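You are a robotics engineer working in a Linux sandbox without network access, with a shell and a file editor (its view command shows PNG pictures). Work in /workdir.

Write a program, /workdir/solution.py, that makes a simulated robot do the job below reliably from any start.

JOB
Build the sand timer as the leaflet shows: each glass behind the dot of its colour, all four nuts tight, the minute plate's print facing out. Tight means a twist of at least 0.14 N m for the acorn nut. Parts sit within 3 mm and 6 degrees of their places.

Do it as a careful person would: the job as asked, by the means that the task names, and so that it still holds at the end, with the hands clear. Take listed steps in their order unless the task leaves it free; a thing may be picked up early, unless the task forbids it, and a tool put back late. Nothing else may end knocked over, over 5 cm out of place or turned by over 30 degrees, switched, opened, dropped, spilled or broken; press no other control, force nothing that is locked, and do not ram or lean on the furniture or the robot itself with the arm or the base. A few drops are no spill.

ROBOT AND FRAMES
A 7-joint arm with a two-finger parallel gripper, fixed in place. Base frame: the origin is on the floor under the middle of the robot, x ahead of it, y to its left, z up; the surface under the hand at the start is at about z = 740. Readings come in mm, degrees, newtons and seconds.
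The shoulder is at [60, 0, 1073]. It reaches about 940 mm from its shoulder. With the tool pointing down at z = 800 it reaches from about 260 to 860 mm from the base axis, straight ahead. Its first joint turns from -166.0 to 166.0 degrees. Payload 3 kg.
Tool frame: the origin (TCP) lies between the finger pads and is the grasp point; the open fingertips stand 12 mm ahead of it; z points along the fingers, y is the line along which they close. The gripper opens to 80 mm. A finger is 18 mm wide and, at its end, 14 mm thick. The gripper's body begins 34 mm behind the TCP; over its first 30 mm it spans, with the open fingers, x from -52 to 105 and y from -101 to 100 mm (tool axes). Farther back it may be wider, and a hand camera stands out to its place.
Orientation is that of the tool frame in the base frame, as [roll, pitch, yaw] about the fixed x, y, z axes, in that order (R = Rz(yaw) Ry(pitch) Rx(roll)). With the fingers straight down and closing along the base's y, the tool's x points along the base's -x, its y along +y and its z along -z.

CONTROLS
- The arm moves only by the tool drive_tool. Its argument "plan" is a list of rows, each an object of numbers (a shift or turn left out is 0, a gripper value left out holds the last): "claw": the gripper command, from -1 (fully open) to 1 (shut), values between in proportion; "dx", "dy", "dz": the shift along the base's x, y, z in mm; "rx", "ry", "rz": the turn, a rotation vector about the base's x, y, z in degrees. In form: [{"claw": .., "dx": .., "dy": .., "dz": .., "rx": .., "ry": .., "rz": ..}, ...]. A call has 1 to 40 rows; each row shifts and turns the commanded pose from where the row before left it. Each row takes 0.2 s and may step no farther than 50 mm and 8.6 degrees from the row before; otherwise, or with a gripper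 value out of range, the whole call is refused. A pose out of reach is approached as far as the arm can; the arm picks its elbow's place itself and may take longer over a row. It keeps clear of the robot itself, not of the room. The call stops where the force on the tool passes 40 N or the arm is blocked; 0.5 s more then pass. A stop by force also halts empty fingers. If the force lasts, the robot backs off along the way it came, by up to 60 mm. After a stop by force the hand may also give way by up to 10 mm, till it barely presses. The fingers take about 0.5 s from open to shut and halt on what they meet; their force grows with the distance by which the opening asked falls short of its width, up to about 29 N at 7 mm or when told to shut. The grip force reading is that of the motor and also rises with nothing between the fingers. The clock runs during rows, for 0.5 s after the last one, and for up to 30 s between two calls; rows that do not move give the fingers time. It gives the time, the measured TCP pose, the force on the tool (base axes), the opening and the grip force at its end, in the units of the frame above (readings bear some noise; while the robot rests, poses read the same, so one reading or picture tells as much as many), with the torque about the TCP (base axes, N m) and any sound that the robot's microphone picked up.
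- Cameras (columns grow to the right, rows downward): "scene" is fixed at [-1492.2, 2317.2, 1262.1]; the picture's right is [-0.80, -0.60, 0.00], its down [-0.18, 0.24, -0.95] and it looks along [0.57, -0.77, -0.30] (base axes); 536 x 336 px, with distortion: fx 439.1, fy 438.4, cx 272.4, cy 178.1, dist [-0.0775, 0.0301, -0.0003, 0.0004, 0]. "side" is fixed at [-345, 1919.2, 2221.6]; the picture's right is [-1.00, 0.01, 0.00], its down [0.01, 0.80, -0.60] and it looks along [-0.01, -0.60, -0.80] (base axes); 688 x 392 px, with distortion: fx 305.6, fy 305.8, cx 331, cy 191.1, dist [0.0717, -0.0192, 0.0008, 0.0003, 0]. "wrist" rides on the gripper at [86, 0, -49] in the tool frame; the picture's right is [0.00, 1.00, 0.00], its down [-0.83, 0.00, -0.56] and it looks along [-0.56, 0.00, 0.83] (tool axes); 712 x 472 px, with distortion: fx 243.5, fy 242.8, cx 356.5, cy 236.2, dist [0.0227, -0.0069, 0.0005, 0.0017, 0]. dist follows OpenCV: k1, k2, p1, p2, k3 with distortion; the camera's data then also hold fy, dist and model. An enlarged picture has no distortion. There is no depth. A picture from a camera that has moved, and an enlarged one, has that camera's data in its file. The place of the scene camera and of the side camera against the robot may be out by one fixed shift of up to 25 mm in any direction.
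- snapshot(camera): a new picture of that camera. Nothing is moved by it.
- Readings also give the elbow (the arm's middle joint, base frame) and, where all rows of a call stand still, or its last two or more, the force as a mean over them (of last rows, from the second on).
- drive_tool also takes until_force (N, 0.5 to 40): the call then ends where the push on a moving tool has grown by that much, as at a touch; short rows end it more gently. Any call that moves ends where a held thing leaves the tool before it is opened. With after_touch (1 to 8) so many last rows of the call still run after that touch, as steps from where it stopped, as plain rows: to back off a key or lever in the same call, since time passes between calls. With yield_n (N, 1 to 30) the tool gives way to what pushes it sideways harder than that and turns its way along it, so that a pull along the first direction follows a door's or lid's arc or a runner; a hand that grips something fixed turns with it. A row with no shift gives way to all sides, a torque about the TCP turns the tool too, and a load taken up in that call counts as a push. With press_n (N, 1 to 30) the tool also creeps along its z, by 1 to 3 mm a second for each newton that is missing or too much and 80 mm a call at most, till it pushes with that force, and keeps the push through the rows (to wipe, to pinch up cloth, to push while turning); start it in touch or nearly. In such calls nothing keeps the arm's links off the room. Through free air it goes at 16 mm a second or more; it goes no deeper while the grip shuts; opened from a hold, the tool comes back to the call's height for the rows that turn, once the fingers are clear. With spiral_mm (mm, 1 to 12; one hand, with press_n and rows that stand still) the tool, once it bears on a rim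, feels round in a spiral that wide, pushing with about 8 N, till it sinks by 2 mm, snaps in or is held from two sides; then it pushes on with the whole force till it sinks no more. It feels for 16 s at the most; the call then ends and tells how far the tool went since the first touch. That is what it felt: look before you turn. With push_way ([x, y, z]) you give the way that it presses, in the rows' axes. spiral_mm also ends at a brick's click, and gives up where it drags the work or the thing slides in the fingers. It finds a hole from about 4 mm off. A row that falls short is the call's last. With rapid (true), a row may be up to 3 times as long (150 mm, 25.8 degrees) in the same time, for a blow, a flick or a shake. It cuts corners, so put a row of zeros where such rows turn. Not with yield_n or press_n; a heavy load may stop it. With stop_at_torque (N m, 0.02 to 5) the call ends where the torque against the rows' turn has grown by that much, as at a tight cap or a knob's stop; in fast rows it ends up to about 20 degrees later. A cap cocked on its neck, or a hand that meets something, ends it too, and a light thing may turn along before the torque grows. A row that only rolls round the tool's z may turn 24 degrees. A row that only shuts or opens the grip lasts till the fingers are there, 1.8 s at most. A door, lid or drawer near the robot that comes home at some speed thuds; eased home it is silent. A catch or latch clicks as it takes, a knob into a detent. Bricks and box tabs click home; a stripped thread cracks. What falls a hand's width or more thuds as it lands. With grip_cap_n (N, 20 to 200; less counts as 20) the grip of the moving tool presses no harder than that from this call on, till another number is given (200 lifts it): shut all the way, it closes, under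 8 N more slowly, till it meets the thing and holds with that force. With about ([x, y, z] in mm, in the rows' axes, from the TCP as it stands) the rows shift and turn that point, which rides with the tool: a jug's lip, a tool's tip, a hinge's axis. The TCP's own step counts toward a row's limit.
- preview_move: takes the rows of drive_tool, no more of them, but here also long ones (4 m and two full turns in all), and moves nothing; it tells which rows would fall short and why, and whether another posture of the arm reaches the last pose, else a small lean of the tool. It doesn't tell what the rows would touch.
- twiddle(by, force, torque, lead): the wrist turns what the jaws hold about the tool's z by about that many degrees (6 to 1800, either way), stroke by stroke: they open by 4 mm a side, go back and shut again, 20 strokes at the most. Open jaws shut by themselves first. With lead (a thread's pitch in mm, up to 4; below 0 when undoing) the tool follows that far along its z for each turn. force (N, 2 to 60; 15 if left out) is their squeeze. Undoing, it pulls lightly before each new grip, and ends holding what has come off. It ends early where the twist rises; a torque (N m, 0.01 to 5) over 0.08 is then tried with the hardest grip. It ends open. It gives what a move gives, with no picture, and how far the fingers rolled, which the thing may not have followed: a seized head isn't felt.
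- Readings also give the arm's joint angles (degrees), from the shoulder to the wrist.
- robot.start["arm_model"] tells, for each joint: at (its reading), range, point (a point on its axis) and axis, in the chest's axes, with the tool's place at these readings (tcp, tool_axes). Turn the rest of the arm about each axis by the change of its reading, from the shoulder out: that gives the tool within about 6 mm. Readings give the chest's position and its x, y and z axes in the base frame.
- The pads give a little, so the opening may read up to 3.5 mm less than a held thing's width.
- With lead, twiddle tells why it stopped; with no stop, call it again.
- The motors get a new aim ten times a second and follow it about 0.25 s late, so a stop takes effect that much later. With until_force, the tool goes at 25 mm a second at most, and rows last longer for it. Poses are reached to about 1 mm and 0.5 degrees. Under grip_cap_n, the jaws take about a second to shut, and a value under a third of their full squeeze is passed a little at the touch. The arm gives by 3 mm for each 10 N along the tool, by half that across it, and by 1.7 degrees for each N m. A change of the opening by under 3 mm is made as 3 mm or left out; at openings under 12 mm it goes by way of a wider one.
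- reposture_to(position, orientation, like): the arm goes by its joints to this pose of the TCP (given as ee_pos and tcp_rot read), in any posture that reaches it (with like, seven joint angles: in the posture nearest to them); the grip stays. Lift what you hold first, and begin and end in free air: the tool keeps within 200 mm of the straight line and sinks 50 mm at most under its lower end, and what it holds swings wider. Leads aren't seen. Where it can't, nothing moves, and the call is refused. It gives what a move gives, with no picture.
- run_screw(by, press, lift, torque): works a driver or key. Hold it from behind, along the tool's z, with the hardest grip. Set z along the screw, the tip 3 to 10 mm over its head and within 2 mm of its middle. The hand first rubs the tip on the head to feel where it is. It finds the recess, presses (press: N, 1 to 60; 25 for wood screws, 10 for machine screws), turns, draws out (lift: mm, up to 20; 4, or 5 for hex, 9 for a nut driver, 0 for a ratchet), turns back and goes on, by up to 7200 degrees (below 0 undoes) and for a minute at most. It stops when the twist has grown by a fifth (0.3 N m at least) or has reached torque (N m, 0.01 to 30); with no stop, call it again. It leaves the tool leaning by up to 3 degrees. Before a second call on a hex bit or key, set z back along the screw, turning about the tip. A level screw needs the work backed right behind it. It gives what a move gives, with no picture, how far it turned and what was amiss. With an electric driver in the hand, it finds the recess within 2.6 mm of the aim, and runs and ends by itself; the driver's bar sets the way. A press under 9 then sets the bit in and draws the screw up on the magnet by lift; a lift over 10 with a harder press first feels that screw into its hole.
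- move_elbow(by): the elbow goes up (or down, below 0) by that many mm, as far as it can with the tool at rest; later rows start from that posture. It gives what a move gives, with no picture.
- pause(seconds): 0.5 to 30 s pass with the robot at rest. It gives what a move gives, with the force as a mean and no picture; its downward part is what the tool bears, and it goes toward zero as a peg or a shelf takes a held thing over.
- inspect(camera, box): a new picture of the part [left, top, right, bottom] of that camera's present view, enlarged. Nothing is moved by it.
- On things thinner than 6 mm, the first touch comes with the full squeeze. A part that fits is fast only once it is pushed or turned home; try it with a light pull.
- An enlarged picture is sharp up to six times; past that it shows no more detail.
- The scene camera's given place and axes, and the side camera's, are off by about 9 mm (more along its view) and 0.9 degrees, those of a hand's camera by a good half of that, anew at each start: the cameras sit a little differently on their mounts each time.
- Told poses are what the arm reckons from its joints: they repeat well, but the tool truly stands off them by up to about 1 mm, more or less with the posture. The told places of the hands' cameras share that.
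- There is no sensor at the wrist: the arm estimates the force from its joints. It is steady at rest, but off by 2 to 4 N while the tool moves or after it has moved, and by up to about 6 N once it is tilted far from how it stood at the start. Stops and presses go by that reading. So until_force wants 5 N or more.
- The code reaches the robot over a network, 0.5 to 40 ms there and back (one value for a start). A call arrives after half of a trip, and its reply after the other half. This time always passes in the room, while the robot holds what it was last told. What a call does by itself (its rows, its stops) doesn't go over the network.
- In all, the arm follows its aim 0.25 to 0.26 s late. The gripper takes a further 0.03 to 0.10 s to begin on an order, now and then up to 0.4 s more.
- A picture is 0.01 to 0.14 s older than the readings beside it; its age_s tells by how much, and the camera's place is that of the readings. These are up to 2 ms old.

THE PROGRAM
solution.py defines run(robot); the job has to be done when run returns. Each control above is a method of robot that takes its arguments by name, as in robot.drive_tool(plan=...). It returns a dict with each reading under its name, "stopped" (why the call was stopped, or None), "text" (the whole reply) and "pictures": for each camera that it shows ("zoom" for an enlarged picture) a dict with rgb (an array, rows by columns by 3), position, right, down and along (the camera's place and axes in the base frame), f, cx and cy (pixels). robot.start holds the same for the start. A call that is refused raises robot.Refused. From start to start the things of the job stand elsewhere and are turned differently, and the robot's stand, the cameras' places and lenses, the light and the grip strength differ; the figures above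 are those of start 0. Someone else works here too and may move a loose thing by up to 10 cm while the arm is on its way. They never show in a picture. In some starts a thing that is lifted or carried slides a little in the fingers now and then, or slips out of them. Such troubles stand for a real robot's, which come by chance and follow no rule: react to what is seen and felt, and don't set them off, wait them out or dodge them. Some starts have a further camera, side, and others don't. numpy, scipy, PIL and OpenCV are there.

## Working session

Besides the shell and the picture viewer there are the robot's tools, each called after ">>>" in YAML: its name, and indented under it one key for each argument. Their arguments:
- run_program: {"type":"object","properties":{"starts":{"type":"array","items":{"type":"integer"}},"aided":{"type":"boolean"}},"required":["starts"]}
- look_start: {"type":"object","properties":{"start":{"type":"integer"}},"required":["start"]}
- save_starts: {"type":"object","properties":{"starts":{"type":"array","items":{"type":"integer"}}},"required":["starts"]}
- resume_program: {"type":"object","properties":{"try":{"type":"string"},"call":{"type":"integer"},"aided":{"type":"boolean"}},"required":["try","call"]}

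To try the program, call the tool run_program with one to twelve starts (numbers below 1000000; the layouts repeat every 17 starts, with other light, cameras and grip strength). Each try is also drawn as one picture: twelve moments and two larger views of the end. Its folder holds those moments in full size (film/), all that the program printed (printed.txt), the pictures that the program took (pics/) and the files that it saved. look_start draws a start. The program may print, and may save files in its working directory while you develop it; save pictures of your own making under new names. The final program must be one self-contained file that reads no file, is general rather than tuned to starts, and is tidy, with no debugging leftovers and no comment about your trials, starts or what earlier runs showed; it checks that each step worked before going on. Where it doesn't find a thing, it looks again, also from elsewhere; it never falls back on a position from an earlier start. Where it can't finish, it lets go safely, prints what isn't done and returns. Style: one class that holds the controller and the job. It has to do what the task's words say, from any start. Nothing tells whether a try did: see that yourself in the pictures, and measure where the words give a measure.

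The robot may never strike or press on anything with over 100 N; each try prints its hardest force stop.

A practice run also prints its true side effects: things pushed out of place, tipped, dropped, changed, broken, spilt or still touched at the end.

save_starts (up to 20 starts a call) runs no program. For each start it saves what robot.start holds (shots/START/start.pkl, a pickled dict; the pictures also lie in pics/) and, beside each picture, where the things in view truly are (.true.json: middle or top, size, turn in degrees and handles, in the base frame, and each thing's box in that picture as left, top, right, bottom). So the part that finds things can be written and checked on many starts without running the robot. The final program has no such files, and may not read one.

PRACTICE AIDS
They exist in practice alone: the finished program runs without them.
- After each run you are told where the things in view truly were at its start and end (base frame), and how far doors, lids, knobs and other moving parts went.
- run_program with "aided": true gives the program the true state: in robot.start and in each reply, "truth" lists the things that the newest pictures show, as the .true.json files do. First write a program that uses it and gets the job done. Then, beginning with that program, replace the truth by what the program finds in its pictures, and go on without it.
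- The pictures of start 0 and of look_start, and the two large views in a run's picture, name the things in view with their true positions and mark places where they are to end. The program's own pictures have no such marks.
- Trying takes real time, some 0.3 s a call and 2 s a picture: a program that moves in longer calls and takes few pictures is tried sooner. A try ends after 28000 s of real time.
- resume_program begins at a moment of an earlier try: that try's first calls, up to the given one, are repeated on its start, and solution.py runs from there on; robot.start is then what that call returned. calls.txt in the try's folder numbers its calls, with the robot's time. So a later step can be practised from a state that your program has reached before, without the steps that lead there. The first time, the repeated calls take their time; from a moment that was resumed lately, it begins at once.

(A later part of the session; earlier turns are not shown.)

```bash
cd /workdir; cat src/f_scene.py src/g_arm.py
```

```text
# ---------------------------------------------------------------- finding things

# The kit's colours as polygons over log(red / green) and log(blue / green), each less that of the table.
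TINTS = {
    "table": [(-0.15, -0.15), (0.06, -0.15), (0.06, 0.09), (-0.15, 0.09)],
    "steel": [(0.08, 0.03), (0.28, 0.03), (0.26, 0.3), (0, 0.3), (0, 0.12), (0.08, 0.1)],
    "ivory": [(0.1, -0.12), (0.29, -0.12), (0.29, 0.02), (0.1, 0.02)],
    "wood": [(0.3, -0.06), (0.4, -0.05), (0.56, -0.35), (0.62, -0.55), (0.47, -0.55), (0.3, -0.35)],
    "walnut": [(0.29, 0.2), (0.3, 0.05), (0.41, -0.05), (0.57, -0.35), (0.72, -0.4), (0.68, -0.1), (0.42, 0.2)],
    "yellow": [(0, -2), (0.8, -2), (0.62, -0.6), (0.46, -0.55), (0.29, -0.35), (0.15, -0.25), (0, -0.3)],
    "red": [(0.72, -0.2), (2, -0.2), (2, 0.5), (0.55, 0.5), (0.6, 0.1)],
    "blue": [(-0.5, 0.36), (0.35, 0.36), (0.35, 2), (-0.5, 2)],
}
PALETTE = np.zeros((256, 256), np.uint8)
for number, polygon in enumerate(TINTS.values(), 1):
    cv2.fillPoly(PALETTE, [np.round(np.array(polygon) * 64 + 128).astype(np.int32)], number)
COLOURS = {"seat": ("wood",), "cap": ("steel",), "nut": ("yellow",), "spindle": ("wood",), "glass": ("blue", "yellow", "red")}
FLOORS = {"glass": (0, 6), "spindle": (0, 8)}
LEAST_SCORE = {"seat": 0.74, "glass": 0.55, "cap": 0.6, "spindle": 0.55, "top": 0.5, "nut": 0.65, "plate": 0.45}
SURE_SCORE = {"seat": 0.82, "glass": 0.55, "cap": 0.66, "spindle": 0.55, "nut": 0.88}
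SANDS = ("blue", "yellow", "red")
CELL, CELLS = 3.0, (560, 760)
MAP = np.array([[CELL, 0, -500], [0, CELL, -1140], [0, 0, 1]])


def tint(rgb):
    level = np.log(cv2.GaussianBlur(rgb.astype(np.float32), (0, 0), 0.8) + 6)
    return level[..., ::2] - level[..., 1:2]


def table_tint(rgb):
    """The table's tint in a picture that shows mostly table."""
    tints = tint(rgb).reshape(-1, 2)[::7]
    middle = np.median(tints[tints[:, 0] <= np.percentile(tints[:, 0], 40)], axis=0)
    return np.median(tints[(np.abs(tints - middle) < 0.08).all(1)], axis=0)


def coloured(view, *colours):
    """The mask of a view's pixels that have one of some colours."""
    if not hasattr(view, "colours"):
        index = np.clip((tint(view.rgb) - view.table) * 64 + 128.5, 0, 255).astype(np.uint8)
        view.colours = PALETTE[index[..., 1], index[..., 0]] * ~view.hidden
    return np.isin(np.arange(256), [1 + list(TINTS).index(colour) for colour in colours])[view.colours]


def flatten(view, mask, height):
    """A view's mask as it falls on the map of a level plane, from 0 to 1."""
    plane = (inverse(view.pose) @ shift(z=height))[:3, [0, 1, 3]] @ MAP
    lens = np.array([[view.focal, 0, view.centre[0]], [0, view.focal, view.centre[1]], [0, 0, 1]])
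    return cv2.warpPerspective(mask.astype(np.float32), lens @ plane, CELLS, flags=cv2.INTER_LINEAR | cv2.WARP_INVERSE_MAP)


def votes(views, height, *colours):
    """For each cell of the map at a height, the share of the views of it that show one of some colours."""
    seen = sum(flatten(view, ~view.hidden, height) for view in views)
    return sum(flatten(view, coloured(view, *colours), height) for view in views) / np.maximum(seen, 1.5)


def seen_through(views, height):
    """The cells of the map at a height through which some view shows the bare table."""
    masks = (morph(coloured(view, "table"), cv2.MORPH_ERODE, 3) for view in views)
    return sum(flatten(view, mask, height) for view, mask in zip(views, masks)) > 0.8


def cell_points(cells):
    return cells * CELL + MAP[:2, 2]


def cells_within(points):
    """The cells of the map inside the convex hull of some points."""
    hull = cv2.convexHull(np.round((points[:, :2] - MAP[:2, 2]) / CELL).astype(np.int32))
    return cv2.fillConvexPoly(np.zeros(CELLS[::-1], np.uint8), hull, 1) > 0


def morph(mask, operation, size):
    disc = np.hypot(*np.indices((size, size)) - size // 2) < size / 2
    return cv2.morphologyEx(mask.astype(np.uint8), operation, disc.astype(np.uint8)) > 0


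def oblong(cells):
    """The smallest oblong round some cells: its pose, with x along it, its length and its width."""
    middle, (length, width), angle = cv2.minAreaRect(cell_points(cells).astype(np.float32))
    return shift(*middle) @ turn(z=angle + 90 * (width > length)), max(length, width) + CELL, min(length, width) + CELL


def patches(mask):
    """For each patch of a mask: its pixels, as rows of column and row."""
    count, labels, boxes, _ = cv2.connectedComponentsWithStats(mask.astype(np.uint8))
    return [np.argwhere(labels[y:y + h, x:x + w] == label)[:, ::-1] + [x, y]
            for label, (x, y, w, h, area) in enumerate(boxes) if label and area > 3]


def find_base(views, table):
    """The base's pose, found by its row of three dots, and the dots' colours from -x to +x."""
    best = 0.3, None, None
    for view in views:
        dots = []
        for colour in SANDS:
            for patch in patches(coloured(view, colour)):
                points = cast(view, patch, table + DECK)
                if all(5 < side < 22 for side in cv2.minAreaRect(points[:, :2].astype(np.float32))[1]):
                    dots.append((colour, points.mean(0)))
        for row in permutations(dots, 3):
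            colours, (first, middle, last) = zip(*row)
            if len(set(colours)) == 3 and abs(np.linalg.norm(last - first) - 92) < 7 \
                    and np.linalg.norm(first + last - 2 * middle) < 6:
                pose = shift(*middle) @ turn(z=heading(last - first)) @ shift(0, -DOT_Y, -DECK)
                near = crop([view], pose[:3, 3], 130)
                pose = refine(near, base_edges, pose, 2 * np.eye(6), (4, 2, 1))
                score = match(near, base_edges, pose, 1.0) - match(near, base_edges, pose @ shift(0, 2 * DOT_Y) @ turn(z=180), 1.0) / 2
                if score > best[0]:
                    best = score, shift(*apply(pose, [0, 0, DECK])[:2], table) @ turn(z=heading(pose[:3, 0])), colours
    return best[1:]


def calibrate(views, base):
    """From views of the base: the correction to the camera's told pose, the base's pose and the misfit in mm."""
    pairs = []
    for view in views:
        guesses = search([view], bare_base_edges, base, grid_shifts(24, 2), 3)[0], find_base([view], base[2, 3])[0]
        poses = [refine([view], bare_base_edges, guess, 3 * np.eye(6), (4, 3, 2, 1, 0.6, 0.4))
                 for guess in guesses if guess is not None]
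        pose = max(poses, key=lambda pose: match([view], bare_base_edges, pose))
        points, pixels, normals = snap(view, bare_base_edges, pose, 0.5)
        if match([view], bare_base_edges, pose) > 0.8 and len(points) > 250:
            pairs.append((view, apply(inverse(pose), points), pixels, normals))

    def unpack(x):
        return shift(*x[:3]) @ turn(*x[3:6]), nudge(base, np.r_[x[6:9], 0, 0, x[9]])

    def errors(x):
        correction, pose = unpack(x)
        rows = [x[:10] / [20, 20, 20, 2, 2, 2, 50, 50, 0.25, 10], x[10:] / np.tile([0.2] * 3 + [0.04] * 3, len(pairs))]
        for (view, points, pixels, normals), play in zip(pairs, x[10:].reshape(-1, 6)):
            camera = SimpleNamespace(pose=nudge(view.pose @ correction, play), focal=view.focal, centre=view.centre)
            seen, depth = project(camera, apply(pose, points))
            rows.append(((seen - pixels) * normals).sum(1) * depth / view.focal * 3)
        return np.concatenate(rows)

    if len(pairs) < 3:
        return np.eye(4), base, np.inf
    rough = least_squares(errors, np.zeros(10 + 6 * len(pairs)), max_nfev=8)
    fit = least_squares(errors, rough.x, loss="soft_l1", max_nfev=12)
    return *unpack(fit.x), np.abs(fit.x[10:].reshape(-1, 6)[:, :3]).max()


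def find_table(bare):
    """The corners of the table's top, counter-clockwise, from the cells seen bare."""
    pose, length, width = oblong(max(patches(morph(bare, cv2.MORPH_OPEN, 5)), key=len))
    return apply(pose, np.array([(1, 1, 0), (-1, 1, 0), (-1, -1, 0), (1, -1, 0)]) * [length / 2, width / 2, 0])


def find_leaflet(views, table, covered):
    """The leaflet's pose, at the middle of its foot with y leading back, from the cells that it covers."""
    paper = covered & (votes(views, table, "steel", "ivory") > 0.5)
    sheets = patches(morph(paper, cv2.MORPH_OPEN, 5))
    if not sheets:
        return None
    hull = cv2.convexHull(cell_points(max(sheets, key=len)).astype(np.float32))
    hull = cv2.approxPolyDP(hull, 8, True)[:, 0]
    sides = [shift(*(a + b) / 2, table) @ turn(z=heading(b - a)) for a, b in zip(hull, np.roll(hull, -1, 0))]
    poses = []
    for side in sides:
        if side[:2, 1] @ unit(side[:2, 3]) > 0.7:
            near = crop(views, side[:3, 3] + [0, 0, 20], 260, 4)
            shifts = grid_shifts(1, 1 / 20, side[:3, :2].T * [[100], [20]])
            pose = shift(*shifts[match_shifts(near, leaflet_edges, side, shifts, 5).argmax()]) @ side
            pose = refine(near, leaflet_edges, pose, LEVEL * 5, (10, 6, 3, 2))
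            poses.append((match(near, leaflet_edges, pose, 3), pose))
    score, pose = max(poses, key=lambda entry: entry[0], default=(0, None))
    return pose if score > 0.5 else None


def middle_of(part):
    return apply(part.pose, [0, 0, HEIGHTS[part.kind] / 2])


def is_upright(part):
    return part.pose[2, 2] > 0.9


def search(views, edges, pose, shifts, slack):
    """The best of some shifts of a pose, and its match."""
    scores = match_shifts(views, edges, pose, shifts, slack)
    return shift(*shifts[scores.argmax()]) @ pose, scores.max()


def overlap(views, kind, pose):
    """How well a turned part's silhouette agrees with what is not bare table in the views, from 0 to 1."""
    both = either = 0
    for view in views:
        shape = SimpleNamespace(**{**vars(view), "hidden": np.zeros_like(view.hidden)})
        hide(shape, [apply(pose, solid) for solid in SOLIDS[kind]])
        scale = view.focal / project(view, pose[:3, 3])[1]
        around = cv2.distanceTransform((~shape.hidden).astype(np.uint8), cv2.DIST_L2, 3) < 7 * scale
        seen = np.where(shape.hidden, ~coloured(view, "table"), coloured(view, *COLOURS[kind])) & around & ~view.hidden
        both += (seen & shape.hidden).sum() / scale
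        either += ((seen | shape.hidden) & ~view.hidden).sum() / scale
    return both / max(either, 1)


def settle(views, kind, pose, freedom):
    """A part fitted to the views from a close guess, with its score."""
    pose = refine(views, EDGES[kind], pose, freedom)
    score = match(views, EDGES[kind], pose, 0.5)
    if kind in ("seat", "cap", "nut"):
        share = 0.25 if kind == "cap" else 0.5
        score += share * (overlap(views, kind, pose) - score)
    return SimpleNamespace(kind=kind, pose=pose, score=score, colour=None)


def best_of(parts):
    return max(parts, key=lambda part: part.score)


def locate_standing(views, kind, place, reach, table):
    """A turned part that stands within reach of a place, on the table or in its holder."""
    near = crop(views, np.r_[place[:2], table + HEIGHTS[kind] / 2], HEIGHTS[kind] / 2 + reach + 8)
    guesses = [search(near, EDGES[kind], shift(*place[:2], table + floor), grid_shifts(reach, 1.5), 1.5)[0]
               for floor in FLOORS.get(kind, (0,))]
    return best_of(settle(near, kind, guess, LEVEL[:2]) for guess in guesses)


def locate_fallen(views, kind, place, reach, floor):
    """A turned part that lies on its side or stands on its head within reach of a place."""
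    height = HEIGHTS[kind]
    near = crop(views, np.r_[place[:2], floor + RADII[kind]], height / 2 + reach + 8)
    spot = shift(*place[:2], floor)
    rests = [spot @ turn(z=a) @ shift(z=RADII[kind]) @ turn(y=90) @ shift(z=-height / 2)
             for a in (range(0, 360, 20) if height < 50 else range(0, 180, 6))]
    if height < 50:
        rests.append(spot @ shift(z=height) @ turn(x=180))
    rests = [search(near, EDGES[kind], pose, grid_shifts(reach, 1.5), 1.5) for pose in rests]
    rests.sort(key=lambda entry: -entry[1] - overlap(near, kind, entry[0]))
    return best_of(settle(near, kind, pose, LEVEL * [[1], [1], [5]]) for pose, _ in rests[:3])


def locate_top(views, guess):
    """The top, level or propped on something, from a guess at its outline on the table."""
    near = crop(views, guess[:3, 3], 125)
    shifts = np.vstack([grid_shifts(12, 3) + [0, 0, z] for z in (0, 6, 12, 18)])
    leans = (0, 0), (-8, 0), (8, 0), (0, -7), (0, 7)
    guesses = [search(near, top_edges, guess @ turn(z=a) @ turn(*lean), shifts, 3) for a in (-4, 0, 4) for lean in leans]
    guesses.sort(key=lambda entry: -entry[1])
    return best_of(settle(near, "top", refine(near, top_edges, pose, 3 * np.eye(6), (5, 3, 2)), np.eye(6))
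                   for pose, _ in guesses[:3])


def print_seen(views, pose):
    """The share of the plate's -y face that the views show in the colours of its printed dots."""
    face = apply(pose, corners(np.arange(-63, 63.5, 0.5), (-1.5,), np.arange(13, 30)))
    shares = [0.0]
    for view in views:
        pixels = project(view, face)[0]
        if angle_between(view.pose[:3, 3] - pose[:3, 3], -pose[:3, 1]) < 72 and in_frame(view, pixels).all():
            shares.append(coloured(view, "red", "blue")[tuple(pixels.round().astype(int).T[::-1])].mean())
    return max(shares)


def locate_plate(views, guess):
    """The plate standing in its block, from a guess at the block's outline."""
    near = crop(views, guess[:3, 3], 90, 4)
    shifts = grid_shifts(1, 1 / 10, guess[:3, :2].T * [[14], [10]])
    pose = max((search(near, plate_edges, guess @ turn(z=a), shifts, 1.5) for a in range(-8, 9, 2)), key=lambda entry: entry[1])[0]
    plate = settle(near, "plate", pose, LEVEL)
    front, back = print_seen(views, plate.pose), print_seen(views, plate.pose @ turn(z=180))
    plate.pose = plate.pose @ turn(z=180 * (back > front))
    plate.score *= max(front, back) > 0.004
    return plate


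def peaks(scores, least, spacing, most):
    """The places of the highest cells of a map."""
    scores, found = scores.copy(), []
    while len(found) < most and scores.max() > least:
        cell = np.unravel_index(scores.argmax(), scores.shape)[::-1]
        found.append(cell_points(np.array(cell)))
        cv2.circle(scores, tuple(map(int, cell)), int(spacing / CELL), 0, -1)
    return found


def spots(scores, radius):
    """How much each cell of a map stands out as the middle of a round spot."""
    inner, outer = (int(2 * r / CELL) | 1 for r in (0.7 * radius, radius + 10))
    ring = cv2.circle(np.zeros((outer + 2, outer + 2), np.float32), (outer // 2 + 1,) * 2, outer // 2, 1)
    return cv2.blur(scores, (inner, inner)) - cv2.filter2D(scores, -1, ring / ring.sum())


def oblongs(mask, lengths, widths):
    """The poses of the patches of a map that have a given size."""
    shapes = [oblong(patch) for size in (5, 11) for patch in patches(morph(mask, cv2.MORPH_OPEN, size))]
    return [pose for pose, length, width in shapes if lengths[0] < length < lengths[1] and widths[0] < width < widths[1]]


def distinct(parts):
    """The parts that pass for real, best first, and one for each place."""
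    kept = []
    for part in sorted(parts, key=lambda part: -part.score):
        if part.score > LEAST_SCORE[part.kind] and all(np.linalg.norm(middle_of(part) - middle_of(other)) > 18 for other in kept):
            kept.append(part)
    return kept


def find_turned(views, table, area, kind, colour, count):
    """At most so many turned parts of one kind and colour within an area of the map."""
    height, radius = HEIGHTS[kind], RADII[kind]
    low = votes(views, table + 12, colour) * (area & ~seen_through(views, table + 12))
    if kind == "spindle":
        wood = np.minimum(votes(views, table + 60, colour), votes(views, table + 88, colour))
        seeds = peaks(cv2.blur(wood, (3, 3)) * (area & ~seen_through(views, table + 88)), 0.45, 20, 30)
    elif kind == "glass":
        seeds = peaks(spots(votes(views, table + 28, colour), 15) * (area & ~seen_through(views, table + 28)), 0.25, 20, 3)
    else:
        seeds = peaks(spots(low, radius) * area, 0.25, 20, 14)
    found = [locate_standing(views, kind, seed, 15 if height > 50 else 8, table) for seed in seeds]
    sure = [part for part in distinct(found) if part.score > SURE_SCORE[kind]]
    if len(sure) < count:
        if height > 50:
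            seeds = [cell_points(patch).mean(0) for patch in patches(low > 0.5) if 25 < len(patch) < 350]
        seeds = [seed for seed in seeds if all(np.linalg.norm(seed - part.pose[:2, 3]) > 25 for part in sure)]
        found += [locate_fallen(views, kind, seed, 24 if height > 50 else 8, table) for seed in seeds[:8]]
    return distinct(found)[:count]


def find_parts(views, table, area, wanted):
    """The loose parts within an area of the map, given a list of the kinds and colours wanted."""
    parts = []
    for kind, colour in dict.fromkeys(wanted):
        if kind == "top":
            outlines = oblongs(area & morph(votes(views, table + 20, colour) > 0.5, cv2.MORPH_CLOSE, 7), (150, 230), (50, 125))
            found = distinct(locate_top(views, shift(z=table) @ pose) for pose in outlines)[:1]
        elif kind == "plate":
            outlines = oblongs(area & ~seen_through(views, table + 8), (70, 145), (28, 64))
            found = distinct(locate_plate(views, shift(z=table + 5) @ pose) for pose in outlines)[:1]
        else:
            found = find_turned(views, table, area, kind, colour, wanted.count((kind, colour)))
        for part in found:
            part.colour = colour
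        parts += found
    return parts


def relocate(view, part, reach, table):
    """A loose part as a view shows it, within reach of where it was."""
    if part.kind in PROFILES and is_upright(part) and part.pose[2, 3] < table + 10:
        return locate_standing([view], part.kind, part.pose[:3, 3], reach, table)
    edges, turns = EDGES[part.kind], (-3, 0, 3) if part.kind in ("top", "plate") else (-16, -8, 0, 8, 16)
    guesses = [search([view], edges, nudge(part.pose, [0, 0, 0, 0, 0, a]), grid_shifts(reach, 1.5), 1.5) for a in turns]
    freedom = np.eye(6) if part.kind == "top" else LEVEL * [[1], [1], [3]]
    return settle([view], part.kind, max(guesses, key=lambda entry: entry[1])[0], freedom)


def find_fixtures(covered, parts, table):
    """Points over the low things that are no loose parts: the racks, the plate's block and whatever else is there."""
    for part in parts:
        if part.pose[2, 3] < table + {"top": 17, "plate": 0}.get(part.kind, 3) or not is_upright(part):
            covered = covered & ~morph(cells_within(apply(part.pose, np.vstack(SOLIDS[part.kind]))), cv2.MORPH_DILATE, 5)
    points = cell_points(2 * np.argwhere(morph(covered, cv2.MORPH_OPEN, 5)[::2, ::2])[:, ::-1])
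    return np.c_[points, np.full(len(points), table + 16)]


def find_walls(outline):
    """The table's edges other than the one toward the robot, as inward normals and offsets: walls may stand there."""
    normals = unit(np.roll(outline, -1, 0) - outline)[:, 1::-1] * [-1, 1]
    return sorted(zip(normals, (normals * outline[:, :2]).sum(1)), key=lambda wall: wall[1])[:3]

# ---------------------------------------------------------------- the arm

DOWN = np.diag([-1.0, 1.0, -1.0, 1.0])


def read_arm(start):
    """The arm's kinematic model, moved into the base frame."""
    model = start["arm_model"]
    chest = shift(*start["chest position"])
    chest[:3, :3] = np.transpose(start["chest axes"])
    axes = unit(np.array(model["axis"]) @ chest[:3, :3].T)
    tool = shift(*model["tcp"])
    tool[:3, :3] = Rotation.from_matrix(np.transpose(model["tool_axes"])).as_matrix()
    return SimpleNamespace(at=np.array(model["at"]), limits=np.array(model["range"]).T, axes=axes,
                           crosses=np.array([np.cross(np.eye(3), axis) for axis in axes]),
                           points=apply(chest, model["point"]), tool=chest @ tool)


def forward(arm, joints):
    """For rows of joint angles: the tool's poses, and each joint's axis and a point on it."""
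    angles = np.radians(joints - arm.at)[..., None, None]
    turns = np.eye(3) + np.sin(angles) * arm.crosses + (1 - np.cos(angles)) * (arm.crosses @ arm.crosses)
    links = np.tile(np.eye(4), joints.shape + (1, 1))
    links[..., :3, :3] = turns
    links[..., :3, 3] = arm.points - (turns @ arm.points[..., None])[..., 0]
    for i in range(1, 7):
        links[:, i] = links[:, i - 1] @ links[:, i]
    axes = (links[..., :3, :3] @ arm.axes[..., None])[..., 0]
    points = (links[..., :3, :3] @ arm.points[..., None])[..., 0] + links[..., :3, 3]
    return links[:, 6] @ arm.tool, axes, points


def solve_arm(arm, poses, joints, rounds, upright=0.0):
    """Joint angles that reach the poses, found from a guess, and whether each does so within the joints' ranges.

    With upright above zero the elbow is drawn to stand over the line from the shoulder to the wrist.
    """
    joints = np.array(joints, float)
    for _ in range(rounds):
        tool, axes, points = forward(arm, joints)
        rotation = Rotation.from_matrix(poses[:, :3, :3] @ tool[:, :3, :3].transpose(0, 2, 1)).as_rotvec()
        error = np.c_[(poses[:, :3, 3] - tool[:, :3, 3]) / 400, rotation]
        slopes = np.concatenate([np.cross(axes, tool[:, None, :3, 3] - points) / 400, axes], 2)
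        damping = (1e-4 + 0.05 * (error ** 2).sum(1))[:, None, None] * np.eye(6)
        solver = slopes @ np.linalg.inv(slopes.transpose(0, 2, 1) @ slopes + damping)
        pull = -upright * np.radians(joints) * [0, 0, 1, 0, 0.1, 0, 0]
        error -= (pull[:, None] @ slopes)[:, 0]
        joints += np.clip(np.degrees(pull + (solver @ error[..., None])[..., 0]), -25, 25)
        joints[:, 3] = np.maximum(joints[:, 3], 31)
    tool = forward(arm, joints)[0]
    reached = (np.abs(tool - poses)[:, :3].reshape(-1, 12) < np.tile([0.01, 0.01, 0.01, 1.0], 3)).all(1)
    return joints, reached & ((joints > arm.limits[0] + 2) & (joints < arm.limits[1] - 2)).all(1)


def postures(arm, poses):
    """The usual posture, elbow up, for each of some tool poses, and whether it is in reach."""
    poses = np.asarray(poses)
    joints = np.tile([0.0, 25, 0, 105, 0, 50, 0], (len(poses), 1))
    joints[:, 0] = heading((poses[:, :3, 3] - 200 * poses[:, :3, 2] - arm.points[0]).T)
    tool = forward(arm, joints)[0]
    relative = tool[:, :3, :3].transpose(0, 2, 1) @ poses[:, :3, :3]
    joints[:, 6] = np.degrees(np.arctan2(relative[:, 1, 0] - relative[:, 0, 1], relative[:, 0, 0] + relative[:, 1, 1]))
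    joints = solve_arm(arm, poses, joints, 16, upright=0.5)[0]
    middle = arm.limits[:, 6].mean()
    joints[:, 6] = (joints[:, 6] - middle + 180) % 360 - 180 + middle
    return solve_arm(arm, poses, joints, 6)
```

```bash
cd /workdir; cat src/h_plan.py
```

```text
# ---------------------------------------------------------------- planning

WIDTHS = {"seat": 30, "glass": 20, "cap": 27, "spindle": 18, "top": 50, "nut": 22, "plate": 3}
# How high over its foot the fingertips take a standing part, and how far from its foot they take a lying one.
TIPS = {"seat": 11, "glass": 82, "cap": 3, "spindle": 82, "top": 1.5, "nut": 2, "plate": 20}
GRIP_POINTS = {"seat": 12, "glass": 88, "cap": 9, "spindle": 89, "nut": 9.5}
PAD = 3.3
GATE_HEIGHT, GATE_RADII = 300.0, (400.0, 560.0)
YAWS = range(0, 360, 10)


def grid(xs, ys, z, spacing=6):
    return corners(*(np.linspace(*ends, 2 + int(np.ptp(ends) / spacing)) for ends in (xs, ys)), (z,))


def cloud(kind):
    """Points that cover a part's surface."""
    if kind == "plate":
        return np.vstack([grid((-65, 65), (-1.5, 1.5), z) for z in (16, 32)])
    if kind == "top":
        return np.vstack([grid(*np.c_[solid.min(0), solid.max(0)][:2], 12) for solid in SOLIDS[kind]])
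    levels = np.linspace(HEIGHTS[kind], 0, 2 + int(HEIGHTS[kind] / 8))
    return np.vstack([circle_edge(0, 0, level, max(2, *(r for r, z in PROFILES[kind] if z >= level - 2)), 6)[:, :3]
                      for level in levels])


CLOUDS = {kind: cloud(kind) for kind in WIDTHS}
BASE_CLOUD = np.vstack([grid((-105, 105), (-70, 46), DECK, 8)]
                       + [circle_edge(x, y, z, 2.9)[::2, :3] for x, y in RODS for z in np.arange(ROD_TIP, DECK, -10)])
LEAFLET_CLOUD = apply(turn(x=90 - LEAFLET_LEAN), grid((-LEAFLET_WIDTH / 2, LEAFLET_WIDTH / 2), (0, LEAFLET_LENGTH + 6), 2, 12))
PEG_CLOUD = corners((-3, 3), (-3, 3), (12, 22, 32, 42))


def pointing(yaw, tilt=0.0):
    """The tool's turn with the camera's side toward a heading; a tilt above zero leans the hand away from that side."""
    return turn(z=yaw + 180) @ DOWN @ turn(y=tilt)


def pinch(tips, yaw, tilt):
    """The tool's pose with the pads' middle over the origin and the fingertips at a height."""
    reach = 8.9 * np.cos(np.radians(tilt)) + 9.2 * abs(np.sin(np.radians(tilt)))
    return shift(z=tips + reach) @ pointing(yaw, tilt) @ shift(z=-PAD)


def opening(kind):
    return WIDTHS[kind] + (20 if kind in ("top", "plate") else 14)


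def grasps(part):
    """Groups of tool poses that take a part, the plainest first; within a group it sits alike in the fingers."""
    kind, pose, tips = part.kind, part.pose, TIPS[part.kind]
    if kind == "plate":
        return [[pose @ turn(z=end) @ shift(z=5) @ turn(x=side * roll) @ shift(x=-59) @ pinch(tips - 5, 0, tilt)]
                for roll in (0, 5, 9, 13) for tilt in (25, 15, 35) for end in (0, 180) for side in (-1, 1)[:2 if roll else 1]]
    if kind == "top":
        return [[pose @ turn(z=end) @ shift(x=x) @ pinch(tips, 0, tilt) for end in (0, 180)]
                for x in (0, -15, 15, -28, 28) for tilt in (0, 15, -15, 30)]
    if is_upright(part):
        return [[pose @ pinch(tips, yaw, tilt) for yaw in YAWS] for tilt in (0, -10, 10, 20, -20, 30, 40)]
    if pose[2, 2] < -0.9:
        head = pose @ shift(z=HEIGHTS[kind]) @ turn(x=180)
        return [[head @ pinch(max(1.5, HEIGHTS[kind] - 19), yaw, tilt) for yaw in YAWS] for tilt in (50, 0, 25)]
    below = shift(*apply(pose, [0, 0, GRIP_POINTS[kind]]) - [0, 0, RADII[kind]]) @ turn(z=heading(pose[:3, 2]))
    return [[below @ pinch(max(1.3, RADII[kind] - 11), yaw, tilt)] for yaw, tilt in ((180, 50), (0, -25), (180, 0), (0, 0), (180, 25))]


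def hold_of(part, tool):
    """A part's pose in the tool's frame once the pads have centred and squared it."""
    (x, _, z), axis = apply(inverse(tool), part.pose[:3, 3]), part.pose[:3, 2] @ tool[:3, :3]
    reverse = part.kind == "plate" and part.pose[:3, 1] @ tool[:3, 1] < 0
    return shift(x, 0, z) @ turn(y=heading(axis[[2, 0]])) @ turn(z=180 * reverse)


def resting(kind, spot, yaw, lean):
    """The pose of a part that leans by some angle and touches the level of a spot."""
    pose = turn(z=yaw) @ turn(y=lean) @ shift(z=-HEIGHTS[kind] / 2)
    return shift(*spot) @ shift(z=-apply(pose, np.vstack(SOLIDS[kind]))[:, 2].min()) @ pose


def wall_room(scene, points):
    """How far points lie inside the walls."""
    return np.min([points[..., :2] @ normal - offset for normal, offset in scene.walls], axis=0)


def room(scene, poses, solids):
    """For each tool pose, how far some convex solids that ride with the tool keep from the scene's points and walls."""
    vertices = np.vstack(solids)
    span = np.linalg.norm(vertices, axis=1).max() + 30
    near = scene.points[((scene.points > poses[:, :3, 3].min(0) - span) & (scene.points < poses[:, :3, 3].max(0) + span)).all(1)]
    planes = [np.unique(ConvexHull(solid).equations.round(3), axis=0) for solid in solids]
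    result = []
    for pose in poses:
        local = (near - pose[:3, 3]) @ pose[:3, :3]
        local = local[((local > vertices.min(0) - 30) & (local < vertices.max(0) + 30)).all(1)]
        gaps = [(local @ faces[:, :3].T + faces[:, 3]).max(1).min(initial=30) for faces in planes]
        result.append(min(*gaps, wall_room(scene, apply(pose, vertices)).min()))
    return np.array(result)


def lowest(scene, poses, solids):
    """For each tool pose, how far some solids that ride with the tool keep above the table."""
    return (poses[:, 2, :3] @ np.vstack(solids).T).min(1) + poses[:, 2, 3] - scene.table


def comfort(arm, scene, poses, gap):
    """How roomy and easy each tool pose is; minus infinity where it is blocked or out of reach."""
    poses = np.asarray(poses)
    joints, reached = postures(arm, poses)
    reached &= (np.abs(joints - arm.limits[:, None]) > 5).all((0, 2)) & (lowest(scene, poses, fingers(gap)) > 0)
    merits = np.full(len(poses), -np.inf)
    if reached.any():
        poses, joints = poses[reached], joints[reached]
        elbow, wrist = forward(arm, joints)[2][:, [3, 5]].transpose(1, 0, 2)
        links = [np.minimum(np.minimum(wall_room(scene, middle), middle[:, 2] - scene.table), scene.tree.query(middle)[0]) - 65
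                 for middle in (wrist, wrist + 100 * unit(elbow - wrist))]
        body = np.min([room(scene, poses, BODY), lowest(scene, poses, BODY), *links], axis=0)
        tips = room(scene, poses, fingers(gap))
        strain = 0.3 * np.maximum(0, 55 - joints[:, 3]) + 0.01 * np.abs(joints[:, 6] - arm.limits[:, 6].mean())
        merit = 5 * np.log(np.clip(body, 1, 20) * np.clip(tips, 1, 10) / 200) - strain
        merits[reached] = np.where((body > 2.5) & (tips > 1.5), merit, -np.inf)
    return merits


def between(start, goal, spacing):
    step = difference(start, goal)
    return [nudge(start, step * share) for share in np.linspace(0, 1, 2 + int(np.linalg.norm(step[:3]) / spacing))]


def gate_of(arm, table, pose):
    """The pose, high up and near the robot, from which the arm may swing freely."""
    outward = pose[:2, 3] - arm.points[0, :2]
    place = arm.points[0, :2] + unit(outward) * np.clip(np.linalg.norm(outward), *GATE_RADII)
    return shift(*place - pose[:2, 3], table + GATE_HEIGHT - pose[2, 3]) @ pose


def route(arm, scene, poses, gap, load):
    """The best way from a gate to one of some tool poses, straight down at the end, with a load as solids."""
    poses = np.reshape(poses, (-1, 4, 4))
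    merits = comfort(arm, scene, poses, gap) if len(poses) else np.zeros(0)
    for index in np.argsort(-merits)[:min(8, np.isfinite(merits).sum())]:
        pose, gate = poses[index], gate_of(arm, scene.table, poses[index])
        foot = lowest(scene, pose[None], fingers(gap) + [load])[0]
        for lift in dict.fromkeys(max(45, height - foot) for height in (175, 140, 105, 70)):
            lifted = shift(z=lift) @ pose
            across = between(lifted, gate, 30)
            merit = comfort(arm, scene, between(pose, lifted, 20) + across, gap).min()
            if np.isfinite(merit) and room(scene, np.array(across), [load]).min() > 6:
                return SimpleNamespace(pose=pose, lifted=lifted, gate=gate, merit=merit)
    return None


def load_of(kind, hold):
    """The corners of the box round a held part, in the tool's frame."""
    vertices = np.vstack(SOLIDS[kind])
    return apply(hold, corners(*np.c_[vertices.min(0), vertices.max(0)]))


def route_to(arm, scene, kind, hold, goals):
    """The best way to bring a held part to one of some poses."""
    return route(arm, scene, [goal @ inverse(hold) for goal in goals], WIDTHS[kind] + 10, load_of(kind, hold))


def transfer(arm, scene, part, goals):
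    """The best way to take a part so that it can be brought to one of the poses that goals gives for its hold."""
    best, groups = None, grasps(part)
    for rank, group in enumerate(groups):
        cost, hold = 6 * rank / len(groups), hold_of(part, group[0])
        if best and best.merit > -4 - cost:
            break
        taking = route(arm, scene, group, opening(part.kind), load_of(part.kind, hold))
        putting = taking and route_to(arm, scene, part.kind, hold, goals(hold))
        if putting:
            taking.part, taking.merit = part, taking.merit + putting.merit - cost
            best = taking if not best or taking.merit > best.merit else best
    return best


def free_spots(arm, scene, radius):
    """Places on the table, within easy reach and clear for some radius, that have the most room round them."""
    places = np.array([arm.points[0] * [1, 1, 0] + apply(turn(z=a), [r, 0, scene.table])
                       for r in range(380, 700, 30) for a in range(-120, 121, 4)])
    places = places[scene.area[tuple(np.round((places[:, :2] - MAP[:2, 2]) / CELL).astype(int).T[::-1])]]
    low, high = (KDTree(scene.points[scene.points[:, 2] > scene.table + z, :2]).query(places[:, :2])[0] for z in (0, 45))
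    scores = np.minimum(low, radius + 50) + np.minimum(np.minimum(high, wall_room(scene, places)), 200) / 3
    found = []
    for index in np.argsort(-scores):
        if len(found) < 5 and low[index] > radius and all(np.linalg.norm(places[index] - other) > 90 for other in found):
            found.append(places[index])
    return found


def rests(arm, scene, kind):
    """Lists of poses in which to leave a part on the table, the best first: upright, about to stand up, and lying."""
    spots = free_spots(arm, scene, {"top": 115, "plate": 85}.get(kind, 45))
    for leans in ((0,), (-15, 15))[:2 if HEIGHTS[kind] < 50 else 1]:
        yield [resting(kind, spot, yaw, lean) for spot in spots for yaw in range(0, 360, 30) for lean in leans]
    if kind in GRIP_POINTS and spots:
        poses = [resting(kind, spot, yaw, lean) for spot in spots for yaw in range(0, 360, 20) for lean in (-90, 90)]
        merits = comfort(arm, scene, [grasps(SimpleNamespace(kind=kind, pose=pose))[0][0] for pose in poses], opening(kind))
        yield [pose for pose, merit in zip(poses, merits) if merit > merits.max() - 3]
        yield [resting(kind, spot, yaw, lean) for spot in spots for yaw in range(0, 360, 30) for lean in (-105, 105)]


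def plate_in_slot(end, out, pitch=None):
    """The plate's pose on the base with one end so far out over the slot's rim and the other sunk into the slot."""
    pitch = np.degrees(np.arcsin(SLOT_DEPTH / (130 - out))) if pitch is None else pitch
    return shift(end * SLOT_END, SLOT_Y, DECK) @ turn(y=-end * pitch) @ shift(x=end * (out - 65))


def push_poses(end, x):
    """Tool poses on the base with the outside of a wide open finger in the slot's line at x, facing the middle."""
    return [shift(x + end * 54.2, SLOT_Y) @ pinch(37, yaw, tilt) for yaw, tilt in ((90, 20), (90, 30), (90, 14), (-90, -20), (-90, -14))]


def come_to_rest(part, table):
    """The pose in which a part settles, upright or lying, from where it is let go."""
    spot = [*middle_of(part)[:2], table]
    if is_upright(part):
        return resting(part.kind, spot, heading(part.pose[:3, 0]), 0)
    return resting(part.kind, spot, heading(part.pose[:3, 2]), 90)
```

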